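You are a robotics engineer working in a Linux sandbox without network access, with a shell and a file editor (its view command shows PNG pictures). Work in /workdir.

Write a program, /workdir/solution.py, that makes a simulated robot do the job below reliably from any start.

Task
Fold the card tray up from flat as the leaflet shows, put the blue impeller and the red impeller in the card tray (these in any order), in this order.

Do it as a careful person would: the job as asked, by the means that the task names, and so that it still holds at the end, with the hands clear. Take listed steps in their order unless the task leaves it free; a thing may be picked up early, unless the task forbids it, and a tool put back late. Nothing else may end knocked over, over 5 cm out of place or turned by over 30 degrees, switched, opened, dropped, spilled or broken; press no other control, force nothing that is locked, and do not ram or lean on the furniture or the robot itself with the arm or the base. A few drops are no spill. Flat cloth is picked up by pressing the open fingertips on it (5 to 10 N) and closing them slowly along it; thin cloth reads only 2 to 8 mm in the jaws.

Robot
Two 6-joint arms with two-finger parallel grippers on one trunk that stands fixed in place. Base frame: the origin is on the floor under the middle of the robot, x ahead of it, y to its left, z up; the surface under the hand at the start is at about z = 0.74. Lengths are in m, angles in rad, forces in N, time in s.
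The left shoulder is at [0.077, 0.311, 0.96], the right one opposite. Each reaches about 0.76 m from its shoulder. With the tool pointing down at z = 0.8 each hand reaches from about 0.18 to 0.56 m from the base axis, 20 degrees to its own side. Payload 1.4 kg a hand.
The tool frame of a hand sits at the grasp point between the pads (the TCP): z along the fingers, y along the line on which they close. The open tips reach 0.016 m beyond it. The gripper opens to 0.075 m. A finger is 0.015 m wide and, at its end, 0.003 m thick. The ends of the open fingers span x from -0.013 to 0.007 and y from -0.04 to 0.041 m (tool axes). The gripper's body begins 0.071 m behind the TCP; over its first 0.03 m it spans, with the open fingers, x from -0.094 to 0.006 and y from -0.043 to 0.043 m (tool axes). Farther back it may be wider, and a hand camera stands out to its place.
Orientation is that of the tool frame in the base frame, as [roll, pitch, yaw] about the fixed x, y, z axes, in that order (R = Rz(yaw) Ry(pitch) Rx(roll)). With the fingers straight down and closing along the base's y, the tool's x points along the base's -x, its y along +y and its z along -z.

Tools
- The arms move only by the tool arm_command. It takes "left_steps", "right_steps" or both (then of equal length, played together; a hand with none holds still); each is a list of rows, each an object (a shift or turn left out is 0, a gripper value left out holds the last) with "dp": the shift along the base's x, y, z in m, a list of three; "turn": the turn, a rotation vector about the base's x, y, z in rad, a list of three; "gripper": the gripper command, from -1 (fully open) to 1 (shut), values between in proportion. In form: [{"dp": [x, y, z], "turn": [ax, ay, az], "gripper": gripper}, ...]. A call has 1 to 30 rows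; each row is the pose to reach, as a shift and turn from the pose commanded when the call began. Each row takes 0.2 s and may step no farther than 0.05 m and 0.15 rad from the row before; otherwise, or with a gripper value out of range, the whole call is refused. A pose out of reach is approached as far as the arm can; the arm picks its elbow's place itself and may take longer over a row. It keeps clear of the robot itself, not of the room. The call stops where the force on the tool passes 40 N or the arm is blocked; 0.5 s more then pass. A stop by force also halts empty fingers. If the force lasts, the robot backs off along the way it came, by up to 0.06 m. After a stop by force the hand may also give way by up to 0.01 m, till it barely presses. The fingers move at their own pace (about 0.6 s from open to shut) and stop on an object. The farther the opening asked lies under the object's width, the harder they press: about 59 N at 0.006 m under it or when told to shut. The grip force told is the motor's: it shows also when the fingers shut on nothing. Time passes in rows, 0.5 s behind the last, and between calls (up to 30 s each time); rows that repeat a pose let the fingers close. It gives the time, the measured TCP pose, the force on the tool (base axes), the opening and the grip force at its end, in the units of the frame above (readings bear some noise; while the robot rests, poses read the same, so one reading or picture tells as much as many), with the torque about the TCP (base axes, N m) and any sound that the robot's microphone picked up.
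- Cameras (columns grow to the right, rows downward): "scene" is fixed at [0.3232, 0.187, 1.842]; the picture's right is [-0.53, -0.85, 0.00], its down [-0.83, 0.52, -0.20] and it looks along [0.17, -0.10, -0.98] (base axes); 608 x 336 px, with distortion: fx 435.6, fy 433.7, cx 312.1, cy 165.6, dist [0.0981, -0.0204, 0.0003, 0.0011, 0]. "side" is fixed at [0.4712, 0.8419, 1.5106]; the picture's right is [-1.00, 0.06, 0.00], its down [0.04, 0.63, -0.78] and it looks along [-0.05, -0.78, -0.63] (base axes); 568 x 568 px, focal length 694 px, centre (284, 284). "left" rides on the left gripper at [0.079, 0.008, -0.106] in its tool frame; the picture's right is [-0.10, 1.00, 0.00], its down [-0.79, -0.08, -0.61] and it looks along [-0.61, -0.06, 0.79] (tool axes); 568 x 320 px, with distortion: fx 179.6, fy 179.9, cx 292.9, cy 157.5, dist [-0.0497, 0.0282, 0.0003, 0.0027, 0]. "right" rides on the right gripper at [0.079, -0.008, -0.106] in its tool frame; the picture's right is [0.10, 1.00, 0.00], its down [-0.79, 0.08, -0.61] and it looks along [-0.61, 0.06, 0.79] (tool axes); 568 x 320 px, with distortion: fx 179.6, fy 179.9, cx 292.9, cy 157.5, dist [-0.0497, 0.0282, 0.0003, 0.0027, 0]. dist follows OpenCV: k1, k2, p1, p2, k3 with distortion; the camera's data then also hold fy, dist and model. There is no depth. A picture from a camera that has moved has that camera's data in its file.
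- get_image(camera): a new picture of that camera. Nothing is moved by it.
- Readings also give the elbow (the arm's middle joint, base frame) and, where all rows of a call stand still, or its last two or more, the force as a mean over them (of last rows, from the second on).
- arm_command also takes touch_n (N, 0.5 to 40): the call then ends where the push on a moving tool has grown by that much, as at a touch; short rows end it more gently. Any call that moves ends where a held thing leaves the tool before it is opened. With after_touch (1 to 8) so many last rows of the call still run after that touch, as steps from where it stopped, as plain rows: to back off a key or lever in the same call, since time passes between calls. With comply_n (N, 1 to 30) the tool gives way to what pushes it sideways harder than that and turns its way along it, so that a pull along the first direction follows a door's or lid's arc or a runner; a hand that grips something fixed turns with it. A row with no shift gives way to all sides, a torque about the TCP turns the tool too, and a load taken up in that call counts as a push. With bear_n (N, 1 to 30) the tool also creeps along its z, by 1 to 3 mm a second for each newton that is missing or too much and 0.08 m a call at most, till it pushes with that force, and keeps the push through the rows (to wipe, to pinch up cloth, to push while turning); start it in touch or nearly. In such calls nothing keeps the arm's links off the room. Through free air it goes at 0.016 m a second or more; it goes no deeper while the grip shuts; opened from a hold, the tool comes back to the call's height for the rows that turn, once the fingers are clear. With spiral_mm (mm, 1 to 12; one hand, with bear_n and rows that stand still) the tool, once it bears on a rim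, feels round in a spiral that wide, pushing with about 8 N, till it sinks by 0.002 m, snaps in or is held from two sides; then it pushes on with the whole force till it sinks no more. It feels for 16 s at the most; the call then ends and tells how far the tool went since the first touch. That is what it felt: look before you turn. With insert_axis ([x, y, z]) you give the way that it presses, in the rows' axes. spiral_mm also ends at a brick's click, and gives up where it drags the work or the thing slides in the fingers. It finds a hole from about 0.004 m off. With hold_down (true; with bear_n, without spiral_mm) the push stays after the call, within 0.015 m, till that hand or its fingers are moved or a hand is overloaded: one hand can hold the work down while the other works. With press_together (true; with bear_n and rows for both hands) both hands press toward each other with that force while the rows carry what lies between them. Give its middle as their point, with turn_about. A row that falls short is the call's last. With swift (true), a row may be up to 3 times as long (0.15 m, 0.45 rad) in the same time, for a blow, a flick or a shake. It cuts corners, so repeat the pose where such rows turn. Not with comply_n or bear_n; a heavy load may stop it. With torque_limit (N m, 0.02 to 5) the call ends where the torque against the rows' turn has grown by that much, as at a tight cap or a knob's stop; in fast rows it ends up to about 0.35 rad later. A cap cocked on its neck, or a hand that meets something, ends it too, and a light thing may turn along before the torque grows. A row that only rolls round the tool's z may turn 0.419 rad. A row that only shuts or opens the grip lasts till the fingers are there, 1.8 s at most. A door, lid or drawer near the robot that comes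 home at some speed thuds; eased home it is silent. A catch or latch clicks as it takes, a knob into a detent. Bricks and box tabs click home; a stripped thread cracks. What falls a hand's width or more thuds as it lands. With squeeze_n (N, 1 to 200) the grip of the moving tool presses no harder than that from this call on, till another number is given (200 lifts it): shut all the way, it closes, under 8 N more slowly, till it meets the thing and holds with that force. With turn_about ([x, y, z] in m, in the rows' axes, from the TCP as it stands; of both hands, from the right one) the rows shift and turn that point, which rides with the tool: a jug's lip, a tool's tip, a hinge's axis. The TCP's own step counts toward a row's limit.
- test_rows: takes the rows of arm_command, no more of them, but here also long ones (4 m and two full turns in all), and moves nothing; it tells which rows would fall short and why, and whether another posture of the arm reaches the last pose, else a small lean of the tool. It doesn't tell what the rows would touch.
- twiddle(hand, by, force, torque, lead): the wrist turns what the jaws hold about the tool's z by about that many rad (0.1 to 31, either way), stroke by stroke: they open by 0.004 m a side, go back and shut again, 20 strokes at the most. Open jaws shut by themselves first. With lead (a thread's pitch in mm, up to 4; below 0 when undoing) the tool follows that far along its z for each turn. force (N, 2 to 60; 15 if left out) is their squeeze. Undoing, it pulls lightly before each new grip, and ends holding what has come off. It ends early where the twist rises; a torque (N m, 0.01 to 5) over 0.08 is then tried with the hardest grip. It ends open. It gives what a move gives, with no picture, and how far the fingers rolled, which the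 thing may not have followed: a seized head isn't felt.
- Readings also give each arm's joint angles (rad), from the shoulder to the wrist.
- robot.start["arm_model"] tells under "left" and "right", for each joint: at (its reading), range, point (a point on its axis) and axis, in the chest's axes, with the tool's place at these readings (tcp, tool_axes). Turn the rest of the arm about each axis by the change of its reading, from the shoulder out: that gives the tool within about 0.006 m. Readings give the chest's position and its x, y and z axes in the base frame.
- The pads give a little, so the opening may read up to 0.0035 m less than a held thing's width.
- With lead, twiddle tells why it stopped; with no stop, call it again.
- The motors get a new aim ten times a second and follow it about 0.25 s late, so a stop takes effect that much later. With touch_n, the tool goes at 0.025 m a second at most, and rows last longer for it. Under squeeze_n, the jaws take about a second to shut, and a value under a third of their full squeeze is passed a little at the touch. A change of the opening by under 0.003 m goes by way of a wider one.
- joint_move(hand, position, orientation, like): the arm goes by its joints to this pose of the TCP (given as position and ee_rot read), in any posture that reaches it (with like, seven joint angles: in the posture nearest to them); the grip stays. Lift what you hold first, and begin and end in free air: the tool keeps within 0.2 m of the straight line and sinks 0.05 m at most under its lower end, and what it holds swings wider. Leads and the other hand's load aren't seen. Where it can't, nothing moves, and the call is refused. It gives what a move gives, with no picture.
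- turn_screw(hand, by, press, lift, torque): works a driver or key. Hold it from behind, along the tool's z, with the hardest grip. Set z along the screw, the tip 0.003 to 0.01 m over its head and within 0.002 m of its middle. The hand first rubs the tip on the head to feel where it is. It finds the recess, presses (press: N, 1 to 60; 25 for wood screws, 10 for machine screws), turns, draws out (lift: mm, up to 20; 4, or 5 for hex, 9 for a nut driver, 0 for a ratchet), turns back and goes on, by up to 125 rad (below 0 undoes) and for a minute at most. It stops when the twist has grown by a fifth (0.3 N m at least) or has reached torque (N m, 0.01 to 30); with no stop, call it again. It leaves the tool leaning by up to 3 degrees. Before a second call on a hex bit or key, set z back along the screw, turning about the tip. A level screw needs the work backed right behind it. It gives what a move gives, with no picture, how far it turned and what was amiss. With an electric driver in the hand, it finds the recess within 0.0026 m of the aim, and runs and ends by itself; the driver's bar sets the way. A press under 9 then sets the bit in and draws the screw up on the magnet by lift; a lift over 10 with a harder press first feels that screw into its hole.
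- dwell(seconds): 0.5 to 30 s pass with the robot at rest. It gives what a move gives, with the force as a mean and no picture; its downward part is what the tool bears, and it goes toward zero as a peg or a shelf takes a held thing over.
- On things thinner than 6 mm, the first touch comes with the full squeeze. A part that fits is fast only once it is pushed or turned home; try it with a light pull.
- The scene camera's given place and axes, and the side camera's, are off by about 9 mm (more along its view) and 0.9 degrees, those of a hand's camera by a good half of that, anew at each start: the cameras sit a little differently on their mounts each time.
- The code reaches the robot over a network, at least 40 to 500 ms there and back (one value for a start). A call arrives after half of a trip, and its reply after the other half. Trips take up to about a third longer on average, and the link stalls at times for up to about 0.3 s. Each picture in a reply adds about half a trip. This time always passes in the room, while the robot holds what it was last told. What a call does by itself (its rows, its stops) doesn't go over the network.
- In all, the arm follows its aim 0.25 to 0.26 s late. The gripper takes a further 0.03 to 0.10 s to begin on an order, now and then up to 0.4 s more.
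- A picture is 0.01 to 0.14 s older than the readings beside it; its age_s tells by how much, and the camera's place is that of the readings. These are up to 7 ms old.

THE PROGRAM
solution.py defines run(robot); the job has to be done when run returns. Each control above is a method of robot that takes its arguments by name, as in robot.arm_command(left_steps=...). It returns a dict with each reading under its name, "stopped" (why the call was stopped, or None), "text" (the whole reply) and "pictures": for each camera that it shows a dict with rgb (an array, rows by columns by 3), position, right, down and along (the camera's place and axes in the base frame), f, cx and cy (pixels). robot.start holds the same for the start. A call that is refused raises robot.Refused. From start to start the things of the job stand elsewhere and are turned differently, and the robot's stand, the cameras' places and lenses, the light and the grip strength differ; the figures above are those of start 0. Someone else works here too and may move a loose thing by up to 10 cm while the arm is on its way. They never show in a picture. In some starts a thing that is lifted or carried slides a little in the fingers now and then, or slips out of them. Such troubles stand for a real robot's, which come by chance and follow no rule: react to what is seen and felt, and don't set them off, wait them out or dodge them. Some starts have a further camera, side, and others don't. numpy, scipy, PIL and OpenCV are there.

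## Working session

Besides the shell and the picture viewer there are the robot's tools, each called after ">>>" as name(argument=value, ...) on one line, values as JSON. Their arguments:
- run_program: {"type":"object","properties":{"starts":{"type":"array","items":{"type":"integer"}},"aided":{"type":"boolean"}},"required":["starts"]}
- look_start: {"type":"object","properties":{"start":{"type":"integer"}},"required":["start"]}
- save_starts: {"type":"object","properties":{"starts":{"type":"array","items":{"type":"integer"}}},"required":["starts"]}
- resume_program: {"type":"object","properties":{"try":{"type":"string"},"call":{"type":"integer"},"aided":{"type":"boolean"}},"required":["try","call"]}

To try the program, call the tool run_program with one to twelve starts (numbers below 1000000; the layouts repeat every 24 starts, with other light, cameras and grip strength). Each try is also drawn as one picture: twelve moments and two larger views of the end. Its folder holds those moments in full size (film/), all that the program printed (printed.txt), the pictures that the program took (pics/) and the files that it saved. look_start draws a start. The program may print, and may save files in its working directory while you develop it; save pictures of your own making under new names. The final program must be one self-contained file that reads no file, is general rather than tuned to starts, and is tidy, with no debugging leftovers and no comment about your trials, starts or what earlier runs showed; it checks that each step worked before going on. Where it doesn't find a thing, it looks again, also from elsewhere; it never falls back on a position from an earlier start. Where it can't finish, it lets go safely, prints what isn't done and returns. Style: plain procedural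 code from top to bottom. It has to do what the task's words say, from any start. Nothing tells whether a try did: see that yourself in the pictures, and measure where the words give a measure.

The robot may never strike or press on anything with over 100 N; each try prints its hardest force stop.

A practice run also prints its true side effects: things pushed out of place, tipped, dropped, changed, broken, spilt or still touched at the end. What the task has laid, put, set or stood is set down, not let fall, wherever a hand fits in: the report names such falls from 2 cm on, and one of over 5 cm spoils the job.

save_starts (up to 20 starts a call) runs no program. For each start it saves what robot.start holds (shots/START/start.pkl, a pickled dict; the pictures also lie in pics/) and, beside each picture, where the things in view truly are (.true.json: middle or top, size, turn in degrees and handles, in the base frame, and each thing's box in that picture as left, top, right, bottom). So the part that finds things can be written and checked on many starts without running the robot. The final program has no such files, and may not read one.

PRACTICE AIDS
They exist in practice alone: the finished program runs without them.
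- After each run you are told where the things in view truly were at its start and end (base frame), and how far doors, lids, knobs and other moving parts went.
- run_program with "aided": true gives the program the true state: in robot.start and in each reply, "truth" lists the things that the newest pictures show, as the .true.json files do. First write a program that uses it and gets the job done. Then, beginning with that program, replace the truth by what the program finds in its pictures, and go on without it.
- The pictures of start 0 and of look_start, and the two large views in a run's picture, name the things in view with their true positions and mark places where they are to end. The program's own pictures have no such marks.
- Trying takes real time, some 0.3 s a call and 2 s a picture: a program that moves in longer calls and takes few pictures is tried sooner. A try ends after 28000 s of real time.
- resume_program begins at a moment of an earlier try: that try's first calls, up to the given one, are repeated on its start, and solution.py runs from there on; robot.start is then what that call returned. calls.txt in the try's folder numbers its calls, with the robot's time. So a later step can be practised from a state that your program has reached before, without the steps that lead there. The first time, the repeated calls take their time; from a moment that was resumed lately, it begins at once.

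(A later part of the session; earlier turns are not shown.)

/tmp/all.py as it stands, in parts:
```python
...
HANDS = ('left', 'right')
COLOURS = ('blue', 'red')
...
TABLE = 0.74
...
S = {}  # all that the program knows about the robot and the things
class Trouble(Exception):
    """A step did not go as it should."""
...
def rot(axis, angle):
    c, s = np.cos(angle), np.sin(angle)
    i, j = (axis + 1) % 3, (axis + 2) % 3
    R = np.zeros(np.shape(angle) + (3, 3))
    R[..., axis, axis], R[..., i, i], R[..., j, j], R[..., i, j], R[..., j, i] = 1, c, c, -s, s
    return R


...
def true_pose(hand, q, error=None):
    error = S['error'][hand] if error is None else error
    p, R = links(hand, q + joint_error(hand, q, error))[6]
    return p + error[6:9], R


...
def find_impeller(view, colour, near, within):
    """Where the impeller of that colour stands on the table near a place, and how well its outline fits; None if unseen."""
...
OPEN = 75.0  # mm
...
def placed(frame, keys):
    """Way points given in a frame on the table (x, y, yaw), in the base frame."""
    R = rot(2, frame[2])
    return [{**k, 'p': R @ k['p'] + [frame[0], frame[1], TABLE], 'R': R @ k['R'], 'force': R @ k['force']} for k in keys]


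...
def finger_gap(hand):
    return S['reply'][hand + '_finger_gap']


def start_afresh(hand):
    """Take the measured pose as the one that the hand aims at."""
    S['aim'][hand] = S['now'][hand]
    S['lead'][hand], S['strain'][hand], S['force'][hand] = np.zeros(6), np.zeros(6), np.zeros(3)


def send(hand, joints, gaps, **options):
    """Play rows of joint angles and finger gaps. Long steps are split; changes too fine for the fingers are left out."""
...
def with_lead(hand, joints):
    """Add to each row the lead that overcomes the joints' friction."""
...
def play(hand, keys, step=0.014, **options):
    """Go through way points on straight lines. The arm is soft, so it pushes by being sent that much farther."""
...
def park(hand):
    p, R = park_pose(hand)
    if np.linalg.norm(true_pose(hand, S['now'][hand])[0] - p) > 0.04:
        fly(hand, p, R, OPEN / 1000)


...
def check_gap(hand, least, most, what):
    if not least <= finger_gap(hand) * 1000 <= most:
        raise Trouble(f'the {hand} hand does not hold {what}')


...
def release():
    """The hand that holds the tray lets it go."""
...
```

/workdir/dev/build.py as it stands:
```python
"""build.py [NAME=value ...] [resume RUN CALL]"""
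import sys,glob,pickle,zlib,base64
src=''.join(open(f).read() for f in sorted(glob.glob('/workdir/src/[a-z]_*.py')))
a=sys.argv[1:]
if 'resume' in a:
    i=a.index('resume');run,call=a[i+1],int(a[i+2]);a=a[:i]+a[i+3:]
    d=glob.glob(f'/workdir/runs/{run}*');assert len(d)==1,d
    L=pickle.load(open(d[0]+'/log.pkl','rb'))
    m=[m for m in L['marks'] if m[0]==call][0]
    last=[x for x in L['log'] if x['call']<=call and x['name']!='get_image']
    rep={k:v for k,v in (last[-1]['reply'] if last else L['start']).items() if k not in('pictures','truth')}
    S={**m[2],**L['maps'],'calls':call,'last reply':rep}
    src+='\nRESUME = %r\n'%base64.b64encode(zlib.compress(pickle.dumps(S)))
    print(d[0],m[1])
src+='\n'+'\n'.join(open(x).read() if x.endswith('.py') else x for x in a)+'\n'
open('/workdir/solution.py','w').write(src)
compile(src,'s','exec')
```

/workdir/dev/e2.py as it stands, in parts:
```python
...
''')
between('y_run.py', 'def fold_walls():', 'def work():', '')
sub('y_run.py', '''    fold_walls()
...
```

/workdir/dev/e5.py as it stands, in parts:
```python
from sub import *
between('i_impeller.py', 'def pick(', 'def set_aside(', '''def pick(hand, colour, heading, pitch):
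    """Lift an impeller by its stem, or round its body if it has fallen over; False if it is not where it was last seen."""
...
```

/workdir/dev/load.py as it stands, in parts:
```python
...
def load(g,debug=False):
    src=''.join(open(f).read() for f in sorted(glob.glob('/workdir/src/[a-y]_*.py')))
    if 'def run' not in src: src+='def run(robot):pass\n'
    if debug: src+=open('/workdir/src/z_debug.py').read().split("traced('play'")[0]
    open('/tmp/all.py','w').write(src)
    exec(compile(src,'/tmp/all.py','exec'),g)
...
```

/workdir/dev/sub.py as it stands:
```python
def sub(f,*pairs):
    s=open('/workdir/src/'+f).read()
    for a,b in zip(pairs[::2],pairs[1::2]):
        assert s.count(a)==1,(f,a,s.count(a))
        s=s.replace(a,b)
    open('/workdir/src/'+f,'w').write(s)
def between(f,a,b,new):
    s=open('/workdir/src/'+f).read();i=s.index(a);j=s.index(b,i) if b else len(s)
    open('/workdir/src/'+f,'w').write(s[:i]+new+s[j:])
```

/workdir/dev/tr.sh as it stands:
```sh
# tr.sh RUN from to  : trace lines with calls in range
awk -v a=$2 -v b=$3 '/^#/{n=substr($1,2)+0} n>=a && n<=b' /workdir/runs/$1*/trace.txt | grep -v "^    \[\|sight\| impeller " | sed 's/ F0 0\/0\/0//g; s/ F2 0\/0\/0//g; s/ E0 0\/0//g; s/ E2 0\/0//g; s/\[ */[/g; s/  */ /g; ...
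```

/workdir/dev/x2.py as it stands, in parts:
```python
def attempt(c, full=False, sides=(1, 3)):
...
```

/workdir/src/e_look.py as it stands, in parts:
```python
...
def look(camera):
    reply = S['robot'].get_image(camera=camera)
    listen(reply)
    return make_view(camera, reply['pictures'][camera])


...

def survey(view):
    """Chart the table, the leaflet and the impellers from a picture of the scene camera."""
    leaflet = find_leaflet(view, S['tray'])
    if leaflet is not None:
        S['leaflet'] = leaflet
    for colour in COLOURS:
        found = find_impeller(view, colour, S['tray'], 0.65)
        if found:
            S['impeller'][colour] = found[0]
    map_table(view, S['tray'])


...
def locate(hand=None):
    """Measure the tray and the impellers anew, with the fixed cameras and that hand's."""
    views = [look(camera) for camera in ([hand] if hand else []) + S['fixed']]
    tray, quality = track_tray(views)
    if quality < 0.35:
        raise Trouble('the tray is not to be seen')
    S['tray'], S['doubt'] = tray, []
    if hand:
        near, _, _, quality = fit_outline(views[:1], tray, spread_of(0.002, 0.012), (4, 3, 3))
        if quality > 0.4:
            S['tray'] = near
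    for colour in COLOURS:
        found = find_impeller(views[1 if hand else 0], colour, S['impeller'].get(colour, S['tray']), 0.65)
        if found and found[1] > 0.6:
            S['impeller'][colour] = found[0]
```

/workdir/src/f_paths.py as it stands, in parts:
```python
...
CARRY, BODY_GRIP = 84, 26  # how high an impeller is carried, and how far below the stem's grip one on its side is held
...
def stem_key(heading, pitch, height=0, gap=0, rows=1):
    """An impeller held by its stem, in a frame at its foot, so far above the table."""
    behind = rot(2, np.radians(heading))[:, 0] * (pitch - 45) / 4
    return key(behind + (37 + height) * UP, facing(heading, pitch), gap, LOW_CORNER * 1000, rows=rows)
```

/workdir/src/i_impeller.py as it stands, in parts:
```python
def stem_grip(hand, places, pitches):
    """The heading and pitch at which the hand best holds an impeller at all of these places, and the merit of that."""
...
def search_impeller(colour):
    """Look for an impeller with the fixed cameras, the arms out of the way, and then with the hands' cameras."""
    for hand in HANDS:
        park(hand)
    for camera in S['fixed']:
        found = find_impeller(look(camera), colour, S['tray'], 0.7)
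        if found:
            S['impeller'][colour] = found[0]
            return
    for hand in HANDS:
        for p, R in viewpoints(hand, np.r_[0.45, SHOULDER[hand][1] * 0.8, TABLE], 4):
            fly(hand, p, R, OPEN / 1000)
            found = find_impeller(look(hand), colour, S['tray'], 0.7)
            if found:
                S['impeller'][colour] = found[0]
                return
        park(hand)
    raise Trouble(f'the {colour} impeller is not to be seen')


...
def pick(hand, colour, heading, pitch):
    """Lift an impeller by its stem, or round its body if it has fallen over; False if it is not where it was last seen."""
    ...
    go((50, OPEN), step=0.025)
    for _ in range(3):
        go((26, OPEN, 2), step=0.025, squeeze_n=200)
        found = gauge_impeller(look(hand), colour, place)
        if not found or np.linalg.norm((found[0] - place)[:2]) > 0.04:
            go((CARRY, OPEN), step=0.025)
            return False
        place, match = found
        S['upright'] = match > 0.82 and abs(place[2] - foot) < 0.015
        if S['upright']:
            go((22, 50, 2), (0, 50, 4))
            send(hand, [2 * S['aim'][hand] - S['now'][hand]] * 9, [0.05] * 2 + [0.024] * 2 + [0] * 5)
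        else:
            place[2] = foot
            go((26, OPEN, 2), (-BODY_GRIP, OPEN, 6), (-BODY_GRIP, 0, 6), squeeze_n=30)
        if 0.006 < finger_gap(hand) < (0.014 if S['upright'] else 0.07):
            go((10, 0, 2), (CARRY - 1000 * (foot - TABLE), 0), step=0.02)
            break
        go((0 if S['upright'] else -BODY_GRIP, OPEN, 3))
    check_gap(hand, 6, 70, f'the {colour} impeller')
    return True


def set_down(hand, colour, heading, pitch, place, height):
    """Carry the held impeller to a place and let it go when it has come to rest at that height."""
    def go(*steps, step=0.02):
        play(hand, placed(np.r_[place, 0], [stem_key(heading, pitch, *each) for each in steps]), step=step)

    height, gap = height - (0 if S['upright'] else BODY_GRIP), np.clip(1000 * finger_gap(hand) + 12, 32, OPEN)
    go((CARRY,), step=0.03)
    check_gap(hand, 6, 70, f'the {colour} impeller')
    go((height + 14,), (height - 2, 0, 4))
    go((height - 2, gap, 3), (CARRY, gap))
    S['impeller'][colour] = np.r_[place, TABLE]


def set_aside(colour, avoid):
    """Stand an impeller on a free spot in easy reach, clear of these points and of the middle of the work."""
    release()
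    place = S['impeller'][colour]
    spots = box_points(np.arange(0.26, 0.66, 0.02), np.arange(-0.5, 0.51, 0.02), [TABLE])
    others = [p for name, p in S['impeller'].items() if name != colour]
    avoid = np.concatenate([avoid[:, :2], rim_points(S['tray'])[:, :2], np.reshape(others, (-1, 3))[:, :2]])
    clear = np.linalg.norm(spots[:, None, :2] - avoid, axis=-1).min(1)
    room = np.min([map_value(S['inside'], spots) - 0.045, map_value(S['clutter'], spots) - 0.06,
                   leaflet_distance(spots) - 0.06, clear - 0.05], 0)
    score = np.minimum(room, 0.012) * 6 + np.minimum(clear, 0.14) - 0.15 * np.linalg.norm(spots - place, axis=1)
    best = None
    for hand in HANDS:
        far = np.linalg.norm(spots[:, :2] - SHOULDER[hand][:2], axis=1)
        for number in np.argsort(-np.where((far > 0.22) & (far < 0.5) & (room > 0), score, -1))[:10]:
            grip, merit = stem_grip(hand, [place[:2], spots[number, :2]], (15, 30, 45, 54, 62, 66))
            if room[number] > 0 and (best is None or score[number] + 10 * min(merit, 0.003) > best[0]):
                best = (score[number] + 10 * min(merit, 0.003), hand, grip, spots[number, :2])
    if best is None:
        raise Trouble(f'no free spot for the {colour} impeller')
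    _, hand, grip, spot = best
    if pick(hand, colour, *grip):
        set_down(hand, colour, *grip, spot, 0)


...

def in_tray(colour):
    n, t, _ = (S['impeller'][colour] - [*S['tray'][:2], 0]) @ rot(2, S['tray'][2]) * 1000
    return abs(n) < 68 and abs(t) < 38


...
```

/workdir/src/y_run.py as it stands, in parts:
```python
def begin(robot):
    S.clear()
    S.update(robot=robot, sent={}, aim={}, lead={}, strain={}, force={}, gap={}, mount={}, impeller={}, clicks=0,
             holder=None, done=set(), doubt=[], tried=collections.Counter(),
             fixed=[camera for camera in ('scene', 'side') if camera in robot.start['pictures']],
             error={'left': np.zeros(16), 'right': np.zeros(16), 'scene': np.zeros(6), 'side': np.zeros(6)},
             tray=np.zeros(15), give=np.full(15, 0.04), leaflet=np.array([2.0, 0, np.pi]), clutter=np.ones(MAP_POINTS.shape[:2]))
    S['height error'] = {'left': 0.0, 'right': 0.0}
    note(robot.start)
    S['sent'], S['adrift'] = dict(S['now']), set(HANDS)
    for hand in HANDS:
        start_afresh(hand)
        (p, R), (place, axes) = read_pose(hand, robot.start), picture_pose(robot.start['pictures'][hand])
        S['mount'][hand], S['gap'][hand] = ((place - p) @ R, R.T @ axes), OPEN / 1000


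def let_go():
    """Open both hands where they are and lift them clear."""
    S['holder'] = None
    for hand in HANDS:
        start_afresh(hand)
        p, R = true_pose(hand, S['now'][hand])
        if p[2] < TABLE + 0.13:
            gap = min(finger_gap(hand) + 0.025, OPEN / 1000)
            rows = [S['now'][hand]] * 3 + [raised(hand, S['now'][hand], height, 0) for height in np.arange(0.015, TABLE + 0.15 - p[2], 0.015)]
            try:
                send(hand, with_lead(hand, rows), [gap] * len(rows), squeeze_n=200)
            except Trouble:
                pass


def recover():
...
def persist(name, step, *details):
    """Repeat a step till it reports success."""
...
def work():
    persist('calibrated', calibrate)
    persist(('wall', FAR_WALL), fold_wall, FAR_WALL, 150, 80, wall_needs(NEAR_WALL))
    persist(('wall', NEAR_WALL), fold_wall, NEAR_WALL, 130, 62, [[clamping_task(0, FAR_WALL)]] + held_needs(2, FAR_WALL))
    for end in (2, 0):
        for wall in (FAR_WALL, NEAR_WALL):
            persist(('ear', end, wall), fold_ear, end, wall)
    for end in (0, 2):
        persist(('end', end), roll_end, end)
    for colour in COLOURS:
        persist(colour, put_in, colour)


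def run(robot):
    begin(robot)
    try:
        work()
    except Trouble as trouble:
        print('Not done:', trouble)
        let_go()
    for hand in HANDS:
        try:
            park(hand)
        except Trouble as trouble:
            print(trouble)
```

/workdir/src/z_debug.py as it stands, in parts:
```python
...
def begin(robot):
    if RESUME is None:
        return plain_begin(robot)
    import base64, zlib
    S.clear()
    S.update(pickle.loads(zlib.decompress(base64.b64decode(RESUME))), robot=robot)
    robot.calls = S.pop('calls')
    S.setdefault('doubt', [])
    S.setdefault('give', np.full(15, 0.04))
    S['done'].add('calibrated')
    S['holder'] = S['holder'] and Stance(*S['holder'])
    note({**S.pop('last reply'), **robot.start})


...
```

```bash
cd /workdir/dev; cat > /tmp/e1.py <<'EOF'
from sub import *
sub('i_impeller.py',
"""        found = find_impeller(look(camera), colour, S['tray'], 0.7)
        if found:
            S['impeller'][colour] = found[0]
            return
""", """        if sight_impeller(look(camera), colour):
            return
""",
"""            found = find_impeller(look(hand), colour, S['tray'], 0.7)
            if found:
                S['impeller'][colour] = found[0]
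                return
""", """            if sight_impeller(look(hand), colour):
                return
""",
"""        S['upright'] = match > 0.82 and abs(place[2] - foot) < 0.015
""", """        S['upright'] = match > 0.82 and abs(place[2] - foot + 0.003) < 0.015
        if not S['upright'] and in_tray(colour):
            go((CARRY, OPEN), step=0.025)
            return False
""",
"""            go((10, 0, 2), (CARRY - 1000 * (foot - TABLE), 0), step=0.02)
""", """            S['load'] = (hand, colour, heading, pitch, place[:2])
            go((10, 0, 2), (CARRY - 1000 * (foot - TABLE), 0), step=0.02)
""")
between('i_impeller.py', 'def set_down(', 'def set_aside(', '''def carry(place):
    """Bring the held impeller above a place."""
    hand, colour, heading, pitch, _ = S['load']
    play(hand, placed(np.r_[place, 0], [stem_key(heading, pitch, CARRY)]), step=0.03)
    check_gap(hand, 6, 70, f'the {colour} impeller')


def set_down(place, height):
    """Carry the held impeller to a place and let it go when it has come to rest at that height."""
    def go(*steps):
        play(hand, placed(np.r_[place, 0], [stem_key(heading, pitch, *each) for each in steps]), step=0.02)

    hand, colour, heading, pitch, _ = S['load']
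    height, gap = height - (0 if S['upright'] else BODY_GRIP), np.clip(1000 * finger_gap(hand) + 12, 32, OPEN)
    carry(place)
    go((height + 14,), (height - 2, 0, 4))
    S['load'], S['impeller'][colour] = None, np.r_[place, TABLE]
    go((height - 2, gap, 3), (CARRY, gap))


def put_back():
    """Return an impeller that is still in the hand to where it was lifted from."""
    hand, *_, origin = S['load']
    if finger_gap(hand) > 0.006:
        carry(true_pose(hand, S['now'][hand])[0][:2])
        set_down(origin, 0)


''')
sub('i_impeller.py', "        set_down(hand, colour, *grip, spot, 0)\n", "        set_down(spot, 0)\n")
between('i_impeller.py', 'def in_tray(', None, '''def place_in_tray(colour):
    """Where an impeller is along and across the tray, from its middle."""
    return (S['impeller'][colour] - [*S['tray'][:2], 0]) @ rot(2, S['tray'][2])[:, :2]


def in_tray(colour):
    return (abs(place_in_tray(colour)) < (0.068, 0.038)).all()


def tray_spot(along):
    return S['tray'][:2] + along * rot(2, S['tray'][2])[:2, 0]


def put_in(colour):
    """Stand an impeller in the nearer half of the tray, or in the one that is still free. True once it is seen there.

    One that has slipped into the tray is picked up again and set down properly."""
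    release()
    for hand in HANDS:
        park(hand)
    S['impeller'].pop(colour, None)
    locate()
    if colour not in S['impeller']:
        search_impeller(colour)
    if in_tray(colour):
        if colour in S['stood']:
            return True
        S['stood'].add(colour)
    along = np.copysign(0.036, place_in_tray(colour)[0])
    for other in S['impeller']:
        if other != colour and in_tray(other):
            taken = place_in_tray(other)[0]
            along = -np.copysign(np.clip(0.066 - abs(taken), 0.036, 0.054), taken)
    options = {hand: stem_grip(hand, [S['impeller'][colour][:2], tray_spot(along)], (15, 24, 32)) for hand in HANDS}
    hand = max(HANDS, key=lambda hand: options[hand][1])
    grip, merit = options[hand]
    if merit < -0.002:
        set_aside(colour, np.zeros((0, 3)))
    elif pick(hand, colour, *grip):
        carry(tray_spot(along))
        locate(hand)
        set_down(tray_spot(along), 3)
        S['stood'].add(colour)
    return False


''')
sub('e_look.py', '''    for colour in COLOURS:
        found = find_impeller(view, colour, S['tray'], 0.65)
        if found:
            S['impeller'][colour] = found[0]
    map_table''', '''    for colour in COLOURS:
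        sight_impeller(view, colour, 0.4)
    map_table''',
'''def survey(view):''', '''def sight_impeller(view, colour, least=0.55):
    """Note where an impeller stands, if its outline fits that well in the picture; True if it does."""
    found = find_impeller(view, colour, S['tray'], 0.7)
    if found and found[1] > least:
        S['impeller'][colour] = found[0]
        return True
    return False


def survey(view):''',
'''        found = find_impeller(views[1 if hand else 0], colour, S['impeller'].get(colour, S['tray']), 0.65)
        if found and found[1] > 0.6:
            S['impeller'][colour] = found[0]
''', '''        sight_impeller(views[1 if hand else 0], colour, 0.6)
''')
sub('y_run.py', "holder=None, done=set(),", "holder=None, load=None, stood=set(), done=set(),",
'''    """Open both hands where they are and lift them clear."""
    S['holder'] = None
    for hand in HANDS:
        start_afresh(hand)
        p, R = true_pose(hand, S['now'][hand])
''', '''    """Put back what is carried, open both hands where they are and lift them clear."""
    for hand in HANDS:
        start_afresh(hand)
    if S['load']:
        attempt(put_back)
    S['holder'] = S['load'] = None
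    for hand in HANDS:
        start_afresh(hand)
        p, _ = true_pose(hand, S['now'][hand])
''',
'''            try:
                send(hand, with_lead(hand, rows), [gap] * len(rows), squeeze_n=200)
            except Trouble:
                pass
''', '''            attempt(send, hand, with_lead(hand, rows), [gap] * len(rows), squeeze_n=200)
''',
'''def let_go():''', '''def attempt(step, *details, **options):
    """Take a step and say so if it goes wrong; True if it does not."""
    try:
        step(*details, **options)
    except (Trouble, S['robot'].Refused) as trouble:
        print(f'{step.__name__}: {trouble}')
        return False
    return True


def let_go():''',
'''    for colour in COLOURS:
        persist(colour, put_in, colour)
''', '''    for colour in (*COLOURS, COLOURS[0]):
        S['done'].discard(colour)
        persist(colour, put_in, colour)
''')
between('y_run.py', 'def run(robot):', None, '''def run(robot):
    begin(robot)
    if not attempt(work):
        let_go()
    for hand in HANDS:
        attempt(park, hand)
    if not {('end', 0), ('end', 2)} <= S['done']:
        print('Not done: the tray is not folded up.')
    for colour in COLOURS:
        if colour not in S['done']:
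            print(f'Not done: the {colour} impeller is not in the tray.')
''')
sub('z_debug.py', "    S.setdefault('doubt', [])\n", "    S.setdefault('doubt', [])\n    S.setdefault('load', None)\n    S.setdefault('stood', set())\n")
EOF
python3 /tmp/e1.py 2>&1 || (cp /tmp/e1.py ./e1_tmp.py; python3 e1_tmp.py; rm e1_tmp.py); cd ..; sed -n 1,30p src/i_impeller.py; grep -n "COLOURS =" src/*.py
```

```text
Traceback (most recent call last):
  File "/tmp/e1.py", line 1, in <module>
    from sub import *
ModuleNotFoundError: No module named 'sub'
def stem_grip(hand, places, pitches):
    """The heading and pitch at which the hand best holds an impeller at all of these places, and the merit of that."""
    heading = np.degrees(np.arctan2(*(np.mean(places, 0) - SHOULDER[hand][:2])[::-1]))
    grips = [(heading + off, pitch) for pitch in pitches for off in (0, 25, -25, 55, -55)]
    merits = []
    for heading, pitch in grips:
        task = (Stance(hand, 0, 0, pitch, 0), [stem_key(heading, pitch, gap=40), stem_key(heading, pitch, CARRY)])
        merits.append(free_room(hand, *task_poses(task, np.c_[places, np.zeros(len(places))])).min())
    number = np.argmax(np.minimum(merits, 0.01) - 0.00002 * np.arange(len(grips)))
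    return grips[number], merits[number]


def search_impeller(colour):
    """Look for an impeller with the fixed cameras, the arms out of the way, and then with the hands' cameras."""
    for hand in HANDS:
        park(hand)
    for camera in S['fixed']:
        if sight_impeller(look(camera), colour):
            return
    for hand in HANDS:
        for p, R in viewpoints(hand, np.r_[0.45, SHOULDER[hand][1] * 0.8, TABLE], 4):
            fly(hand, p, R, OPEN / 1000)
            if sight_impeller(look(hand), colour):
                return
        park(hand)
    raise Trouble(f'the {colour} impeller is not to be seen')


def view_impeller(hand, colour, heading, pitch):
    """Look at an impeller from above and behind; True if it is still where it was last seen."""
src/a_kin.py:17:COLOURS = ('blue', 'red')
```

```bash
cd /workdir/dev; python3 - <<'EOF'
from sub import *
sub('i_impeller.py', '''    """Look for an impeller with the fixed cameras, the arms out of the way, and then with the hands' cameras."""
    for hand in HANDS:
        park(hand)
''', '''    """Look for an impeller with the fixed cameras, and then with the hands' cameras."""
''')
EOF
cat > x12.py <<'EOF'
FAIL = [True]
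plain_locate = locate
def locate(hand=None):
    plain_locate(hand)
    if hand and S['load'] and FAIL and FAIL.pop():
        raise Trouble('test')
EOF
cd ..; python3 dev/build.py dev/x12.py resume 059_start18 331
```

```text
/workdir/runs/059_start18 red
```

>>> resume_program(try="059_start18", call=331, aided=true)

```text
start 18: the program ran to its end; ended at 713 s after 45 calls; force stops 0; side effects: none; picture: runs/064_start18/film.png
truly, at the start (base frame, m): card tray middle [0.465, -0.081, 0.741], turned -101.0 degrees; blue impeller middle [0.463, -0.419, 0.763], turned 83.0 degrees; card tray inside top [0.469, -0.082, 0.743], turned -101.0 degrees; red impeller middle [0.602, 0.221, 0.763], turned -93.0 degrees; card tray right inner wall middle [0.427, -0.269, 0.741], turned to 0.0 degrees (shut 90.0, open 0.0); card tray right wall top middle [0.434, -0.237, 0.741], turned to 0.0 degrees (shut 90.0, open 0.0); card tray right front ear middle [0.354, -0.183, 0.741], turned to 0.0 degrees (shut 90.0, open 0.0); card tray left inner wall middle [0.503, 0.107, 0.741], turned to 0.0 degrees (shut 90.0, open 0.0); card tray right outer wall middle [0.44, -0.206, 0.741], turned to 0.0 degrees (shut 90.0, open 0.0); card tray left front ear middle [0.402, 0.057, 0.741], turned to 0.0 degrees (shut 90.0, open 0.0)
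truly, at the end (base frame, m): card tray middle [0.366, -0.014, 0.741], turned -88.0 degrees; blue impeller middle [0.358, -0.056, 0.766], turned 75.0 degrees; card tray inside top [0.37, -0.014, 0.743], turned -88.0 degrees; red impeller middle [0.361, 0.024, 0.766], turned -93.0 degrees; card tray right wall top middle [0.369, -0.109, 0.8], turned to 80.6 degrees (shut 90.0, open 0.0); card tray right front ear middle [0.334, -0.111, 0.771], turned to 89.5 degrees (shut 90.0, open 0.0); card tray right outer wall middle [0.369, -0.113, 0.771], turned to 89.6 degrees (shut 90.0, open 0.0); card tray right inner wall middle [0.369, -0.106, 0.772], turned to 98.6 degrees (shut 90.0, open 0.0)
truly, parts that move: card tray right inner wall turns from 90 (shut) to 0 (open) degrees: 0 at the start, 0 to 98.6 on the way, 98.6 at the end; card tray right wall top turns from 90 (shut) to 0 (open) degrees: 0 at the start, 0 to 80.6 on the way, 80.6 at the end; card tray right front ear turns from 90 (shut) to 0 (open) degrees: 0 at the start, 0 to 89.5 on the way, 89.5 at the end; card tray left inner wall turns from 90 (shut) to 0 (open) degrees: 0 at the start, 0 to 99 on the way, 99 at the end; card tray right outer wall turns from 90 (shut) to 0 (open) degrees: 0 at the start, 0 to 89.6 on the way, 89.6 at the end; card tray left front ear turns from 90 (shut) to 0 (open) degrees: 0 at the start, 0 to 89.5 on the way, 89.5 at the end; card tray front wall turns from 90 (shut) to 0 (open) degrees: 86.9 at the start, 86.8 to 86.9 on the way, 86.8 at the end; card tray right back ear turns from 90 (shut) to 0 (open) degrees: 89.5 at the start, 89.5 to 89.5 on the way, 89.5 at the end
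put_in: test
t 710 11 {('wall', 3): 7, ('prise', 1): 3, ('prise', 3): 2, 'blue': 6, 'red': 3}
```

```bash
cd /workdir; bash dev/tr.sh 064_start18 0 999 150 | sed 's/ W [0-9?].*//'
```

```text
#331 t645 ==== STEP blue
#333 t645 LOOK q0.80 [0 2 1] {} | true @366,-15,92.0
#334 t650 fly right @366,-15,92.3
#335 t650 close look blue (array([3., 3., -7.]), 0.94)
#336 t652 r go to [-41 7 88] err [0 1 0] F [0 0 -1] gap 74.5/0 @366,-15,92.3
#337 t653 r go to [-41 7 64] err [0 2 -2] F [0 0 1] gap 74.5/0 @366,-15,92.3
#338 t653 close look blue (array([3., 4., -6.]), 0.93)
#339 t656 r go to [-37 5 32] err [0 2 -2] F [0 0 1] gap 50.4/0 @366,-15,92.3
#340 t659 settled [2. 0. 8.] gap 10.4
#341 t661 r go to [-37 5 116] err [-1 3 -3] F [0 0 1] gap 10.4/52 @366,-14,92.0
#342 t662 r carry to [-41 6 121] err [-1 0 0] F [0 0 0] gap 10.4/52 @366,-14,92.0
#345 t662 LOOK q0.68 [0 -1 1] {} | true @366,-14,92.0
#345 t662 TROUBLE test ['put_in', 'locate']
#346 t666 r carry to [-43 10 121] err [-1 2 -2] F [0 0 0] gap 10.4/52 @366,-14,92.0
#347 t667 r carry to [-34 4 121] err [0 3 0] F [0 0 1] gap 10.4/52 @366,-14,92.0
#348 t670 r go to [-34 4 35] err [-1 4 5] F [1 -1 -4] gap 10.4/52 @366,-14,92.0
#349 t672 r go to [-34 4 121] err [1 0 0] F [0 0 -1] gap 32.4/0 @366,-14,92.0
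#349 t672 set down (array([0.366, -0.052]), 0)
#350 t676 fly right @366,-14,92.0
#352 t676 LOOK q0.81 [0 1 1] {} | true @366,-14,92.0
#352 t676 ==== STEP blue
#354 t676 LOOK q0.81 [0 1 1] {} | true @366,-14,92.0
#354 t676 ==== -> True
#354 t676 ==== STEP red
#356 t676 LOOK q0.80 [0 1 1] {} | true @366,-14,92.0
#357 t684 fly left @366,-14,92.0
#358 t684 close look red (array([4., -0., -5.]), 0.94)
#359 t686 l go to [215 -242 87] err [0 3 -3] F [0 0 0] gap 75.0/0 @366,-14,92.0
#360 t687 l go to [215 -242 63] err [-1 0 3] F [0 1 1] gap 75.0/0 @366,-14,92.0
#361 t687 close look red (array([4., -3., -5.]), 0.94)
#362 t690 l go to [212 -246 32] err [0 2 -1] F [0 0 1] gap 50.1/0 @366,-14,92.0
#363 t693 settled [-0. 1. -0.] gap 10.5
#364 t695 l go to [212 -246 116] err [3 6 -14] F [0 0 3] gap 10.5/52 @366,-14,92.0
#365 t698 l carry to [36 5 121] err [5 8 -9] F [0 1 5] gap 10.5/53 @366,-14,92.0
#368 t698 LOOK q0.77 [1 0 1] {} | true @366,-14,92.0
#369 t701 l carry to [36 5 121] err [3 5 -3] F [0 0 1] gap 10.4/52 @366,-14,92.0
#370 t704 l go to [36 5 38] err [1 3 1] F [0 0 -1] gap 10.4/52 @366,-14,92.0
#371 t706 l go to [36 5 121] err [0 -3 1] F [0 0 0] gap 32.4/0 @366,-14,92.0
#371 t706 set down (array([0.364, 0.016]), 3)
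#371 t706 ==== -> False
#371 t706 ==== STEP red
#372 t710 fly left @366,-14,92.0
#374 t710 LOOK q0.79 [0 1 1] {} | true @366,-14,92.0
#374 t710 ==== -> True
#374 t710 ==== STEP blue
#376 t710 LOOK q0.79 [0 1 1] {} | true @366,-14,92.0
#376 t710 ==== -> True
#376 t710 end; wall 139 s, cpu 4 s 03:50:27
```

View /workdir/runs/064_start18/film.png

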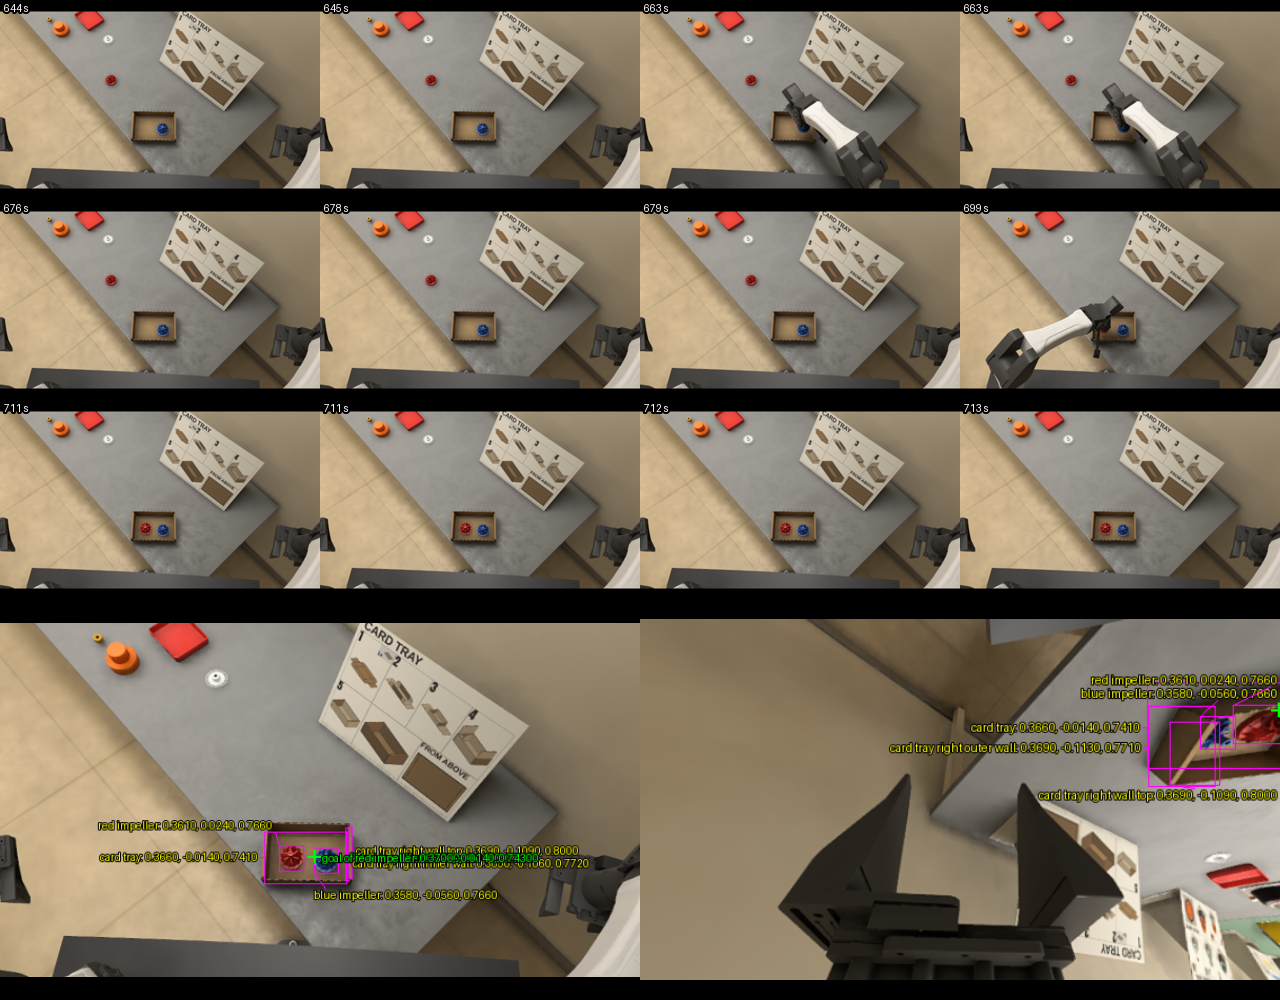

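```bash
cd /workdir; cp -r src bak/src_065; python3 dev/build.py
```

```text
(no output)
```

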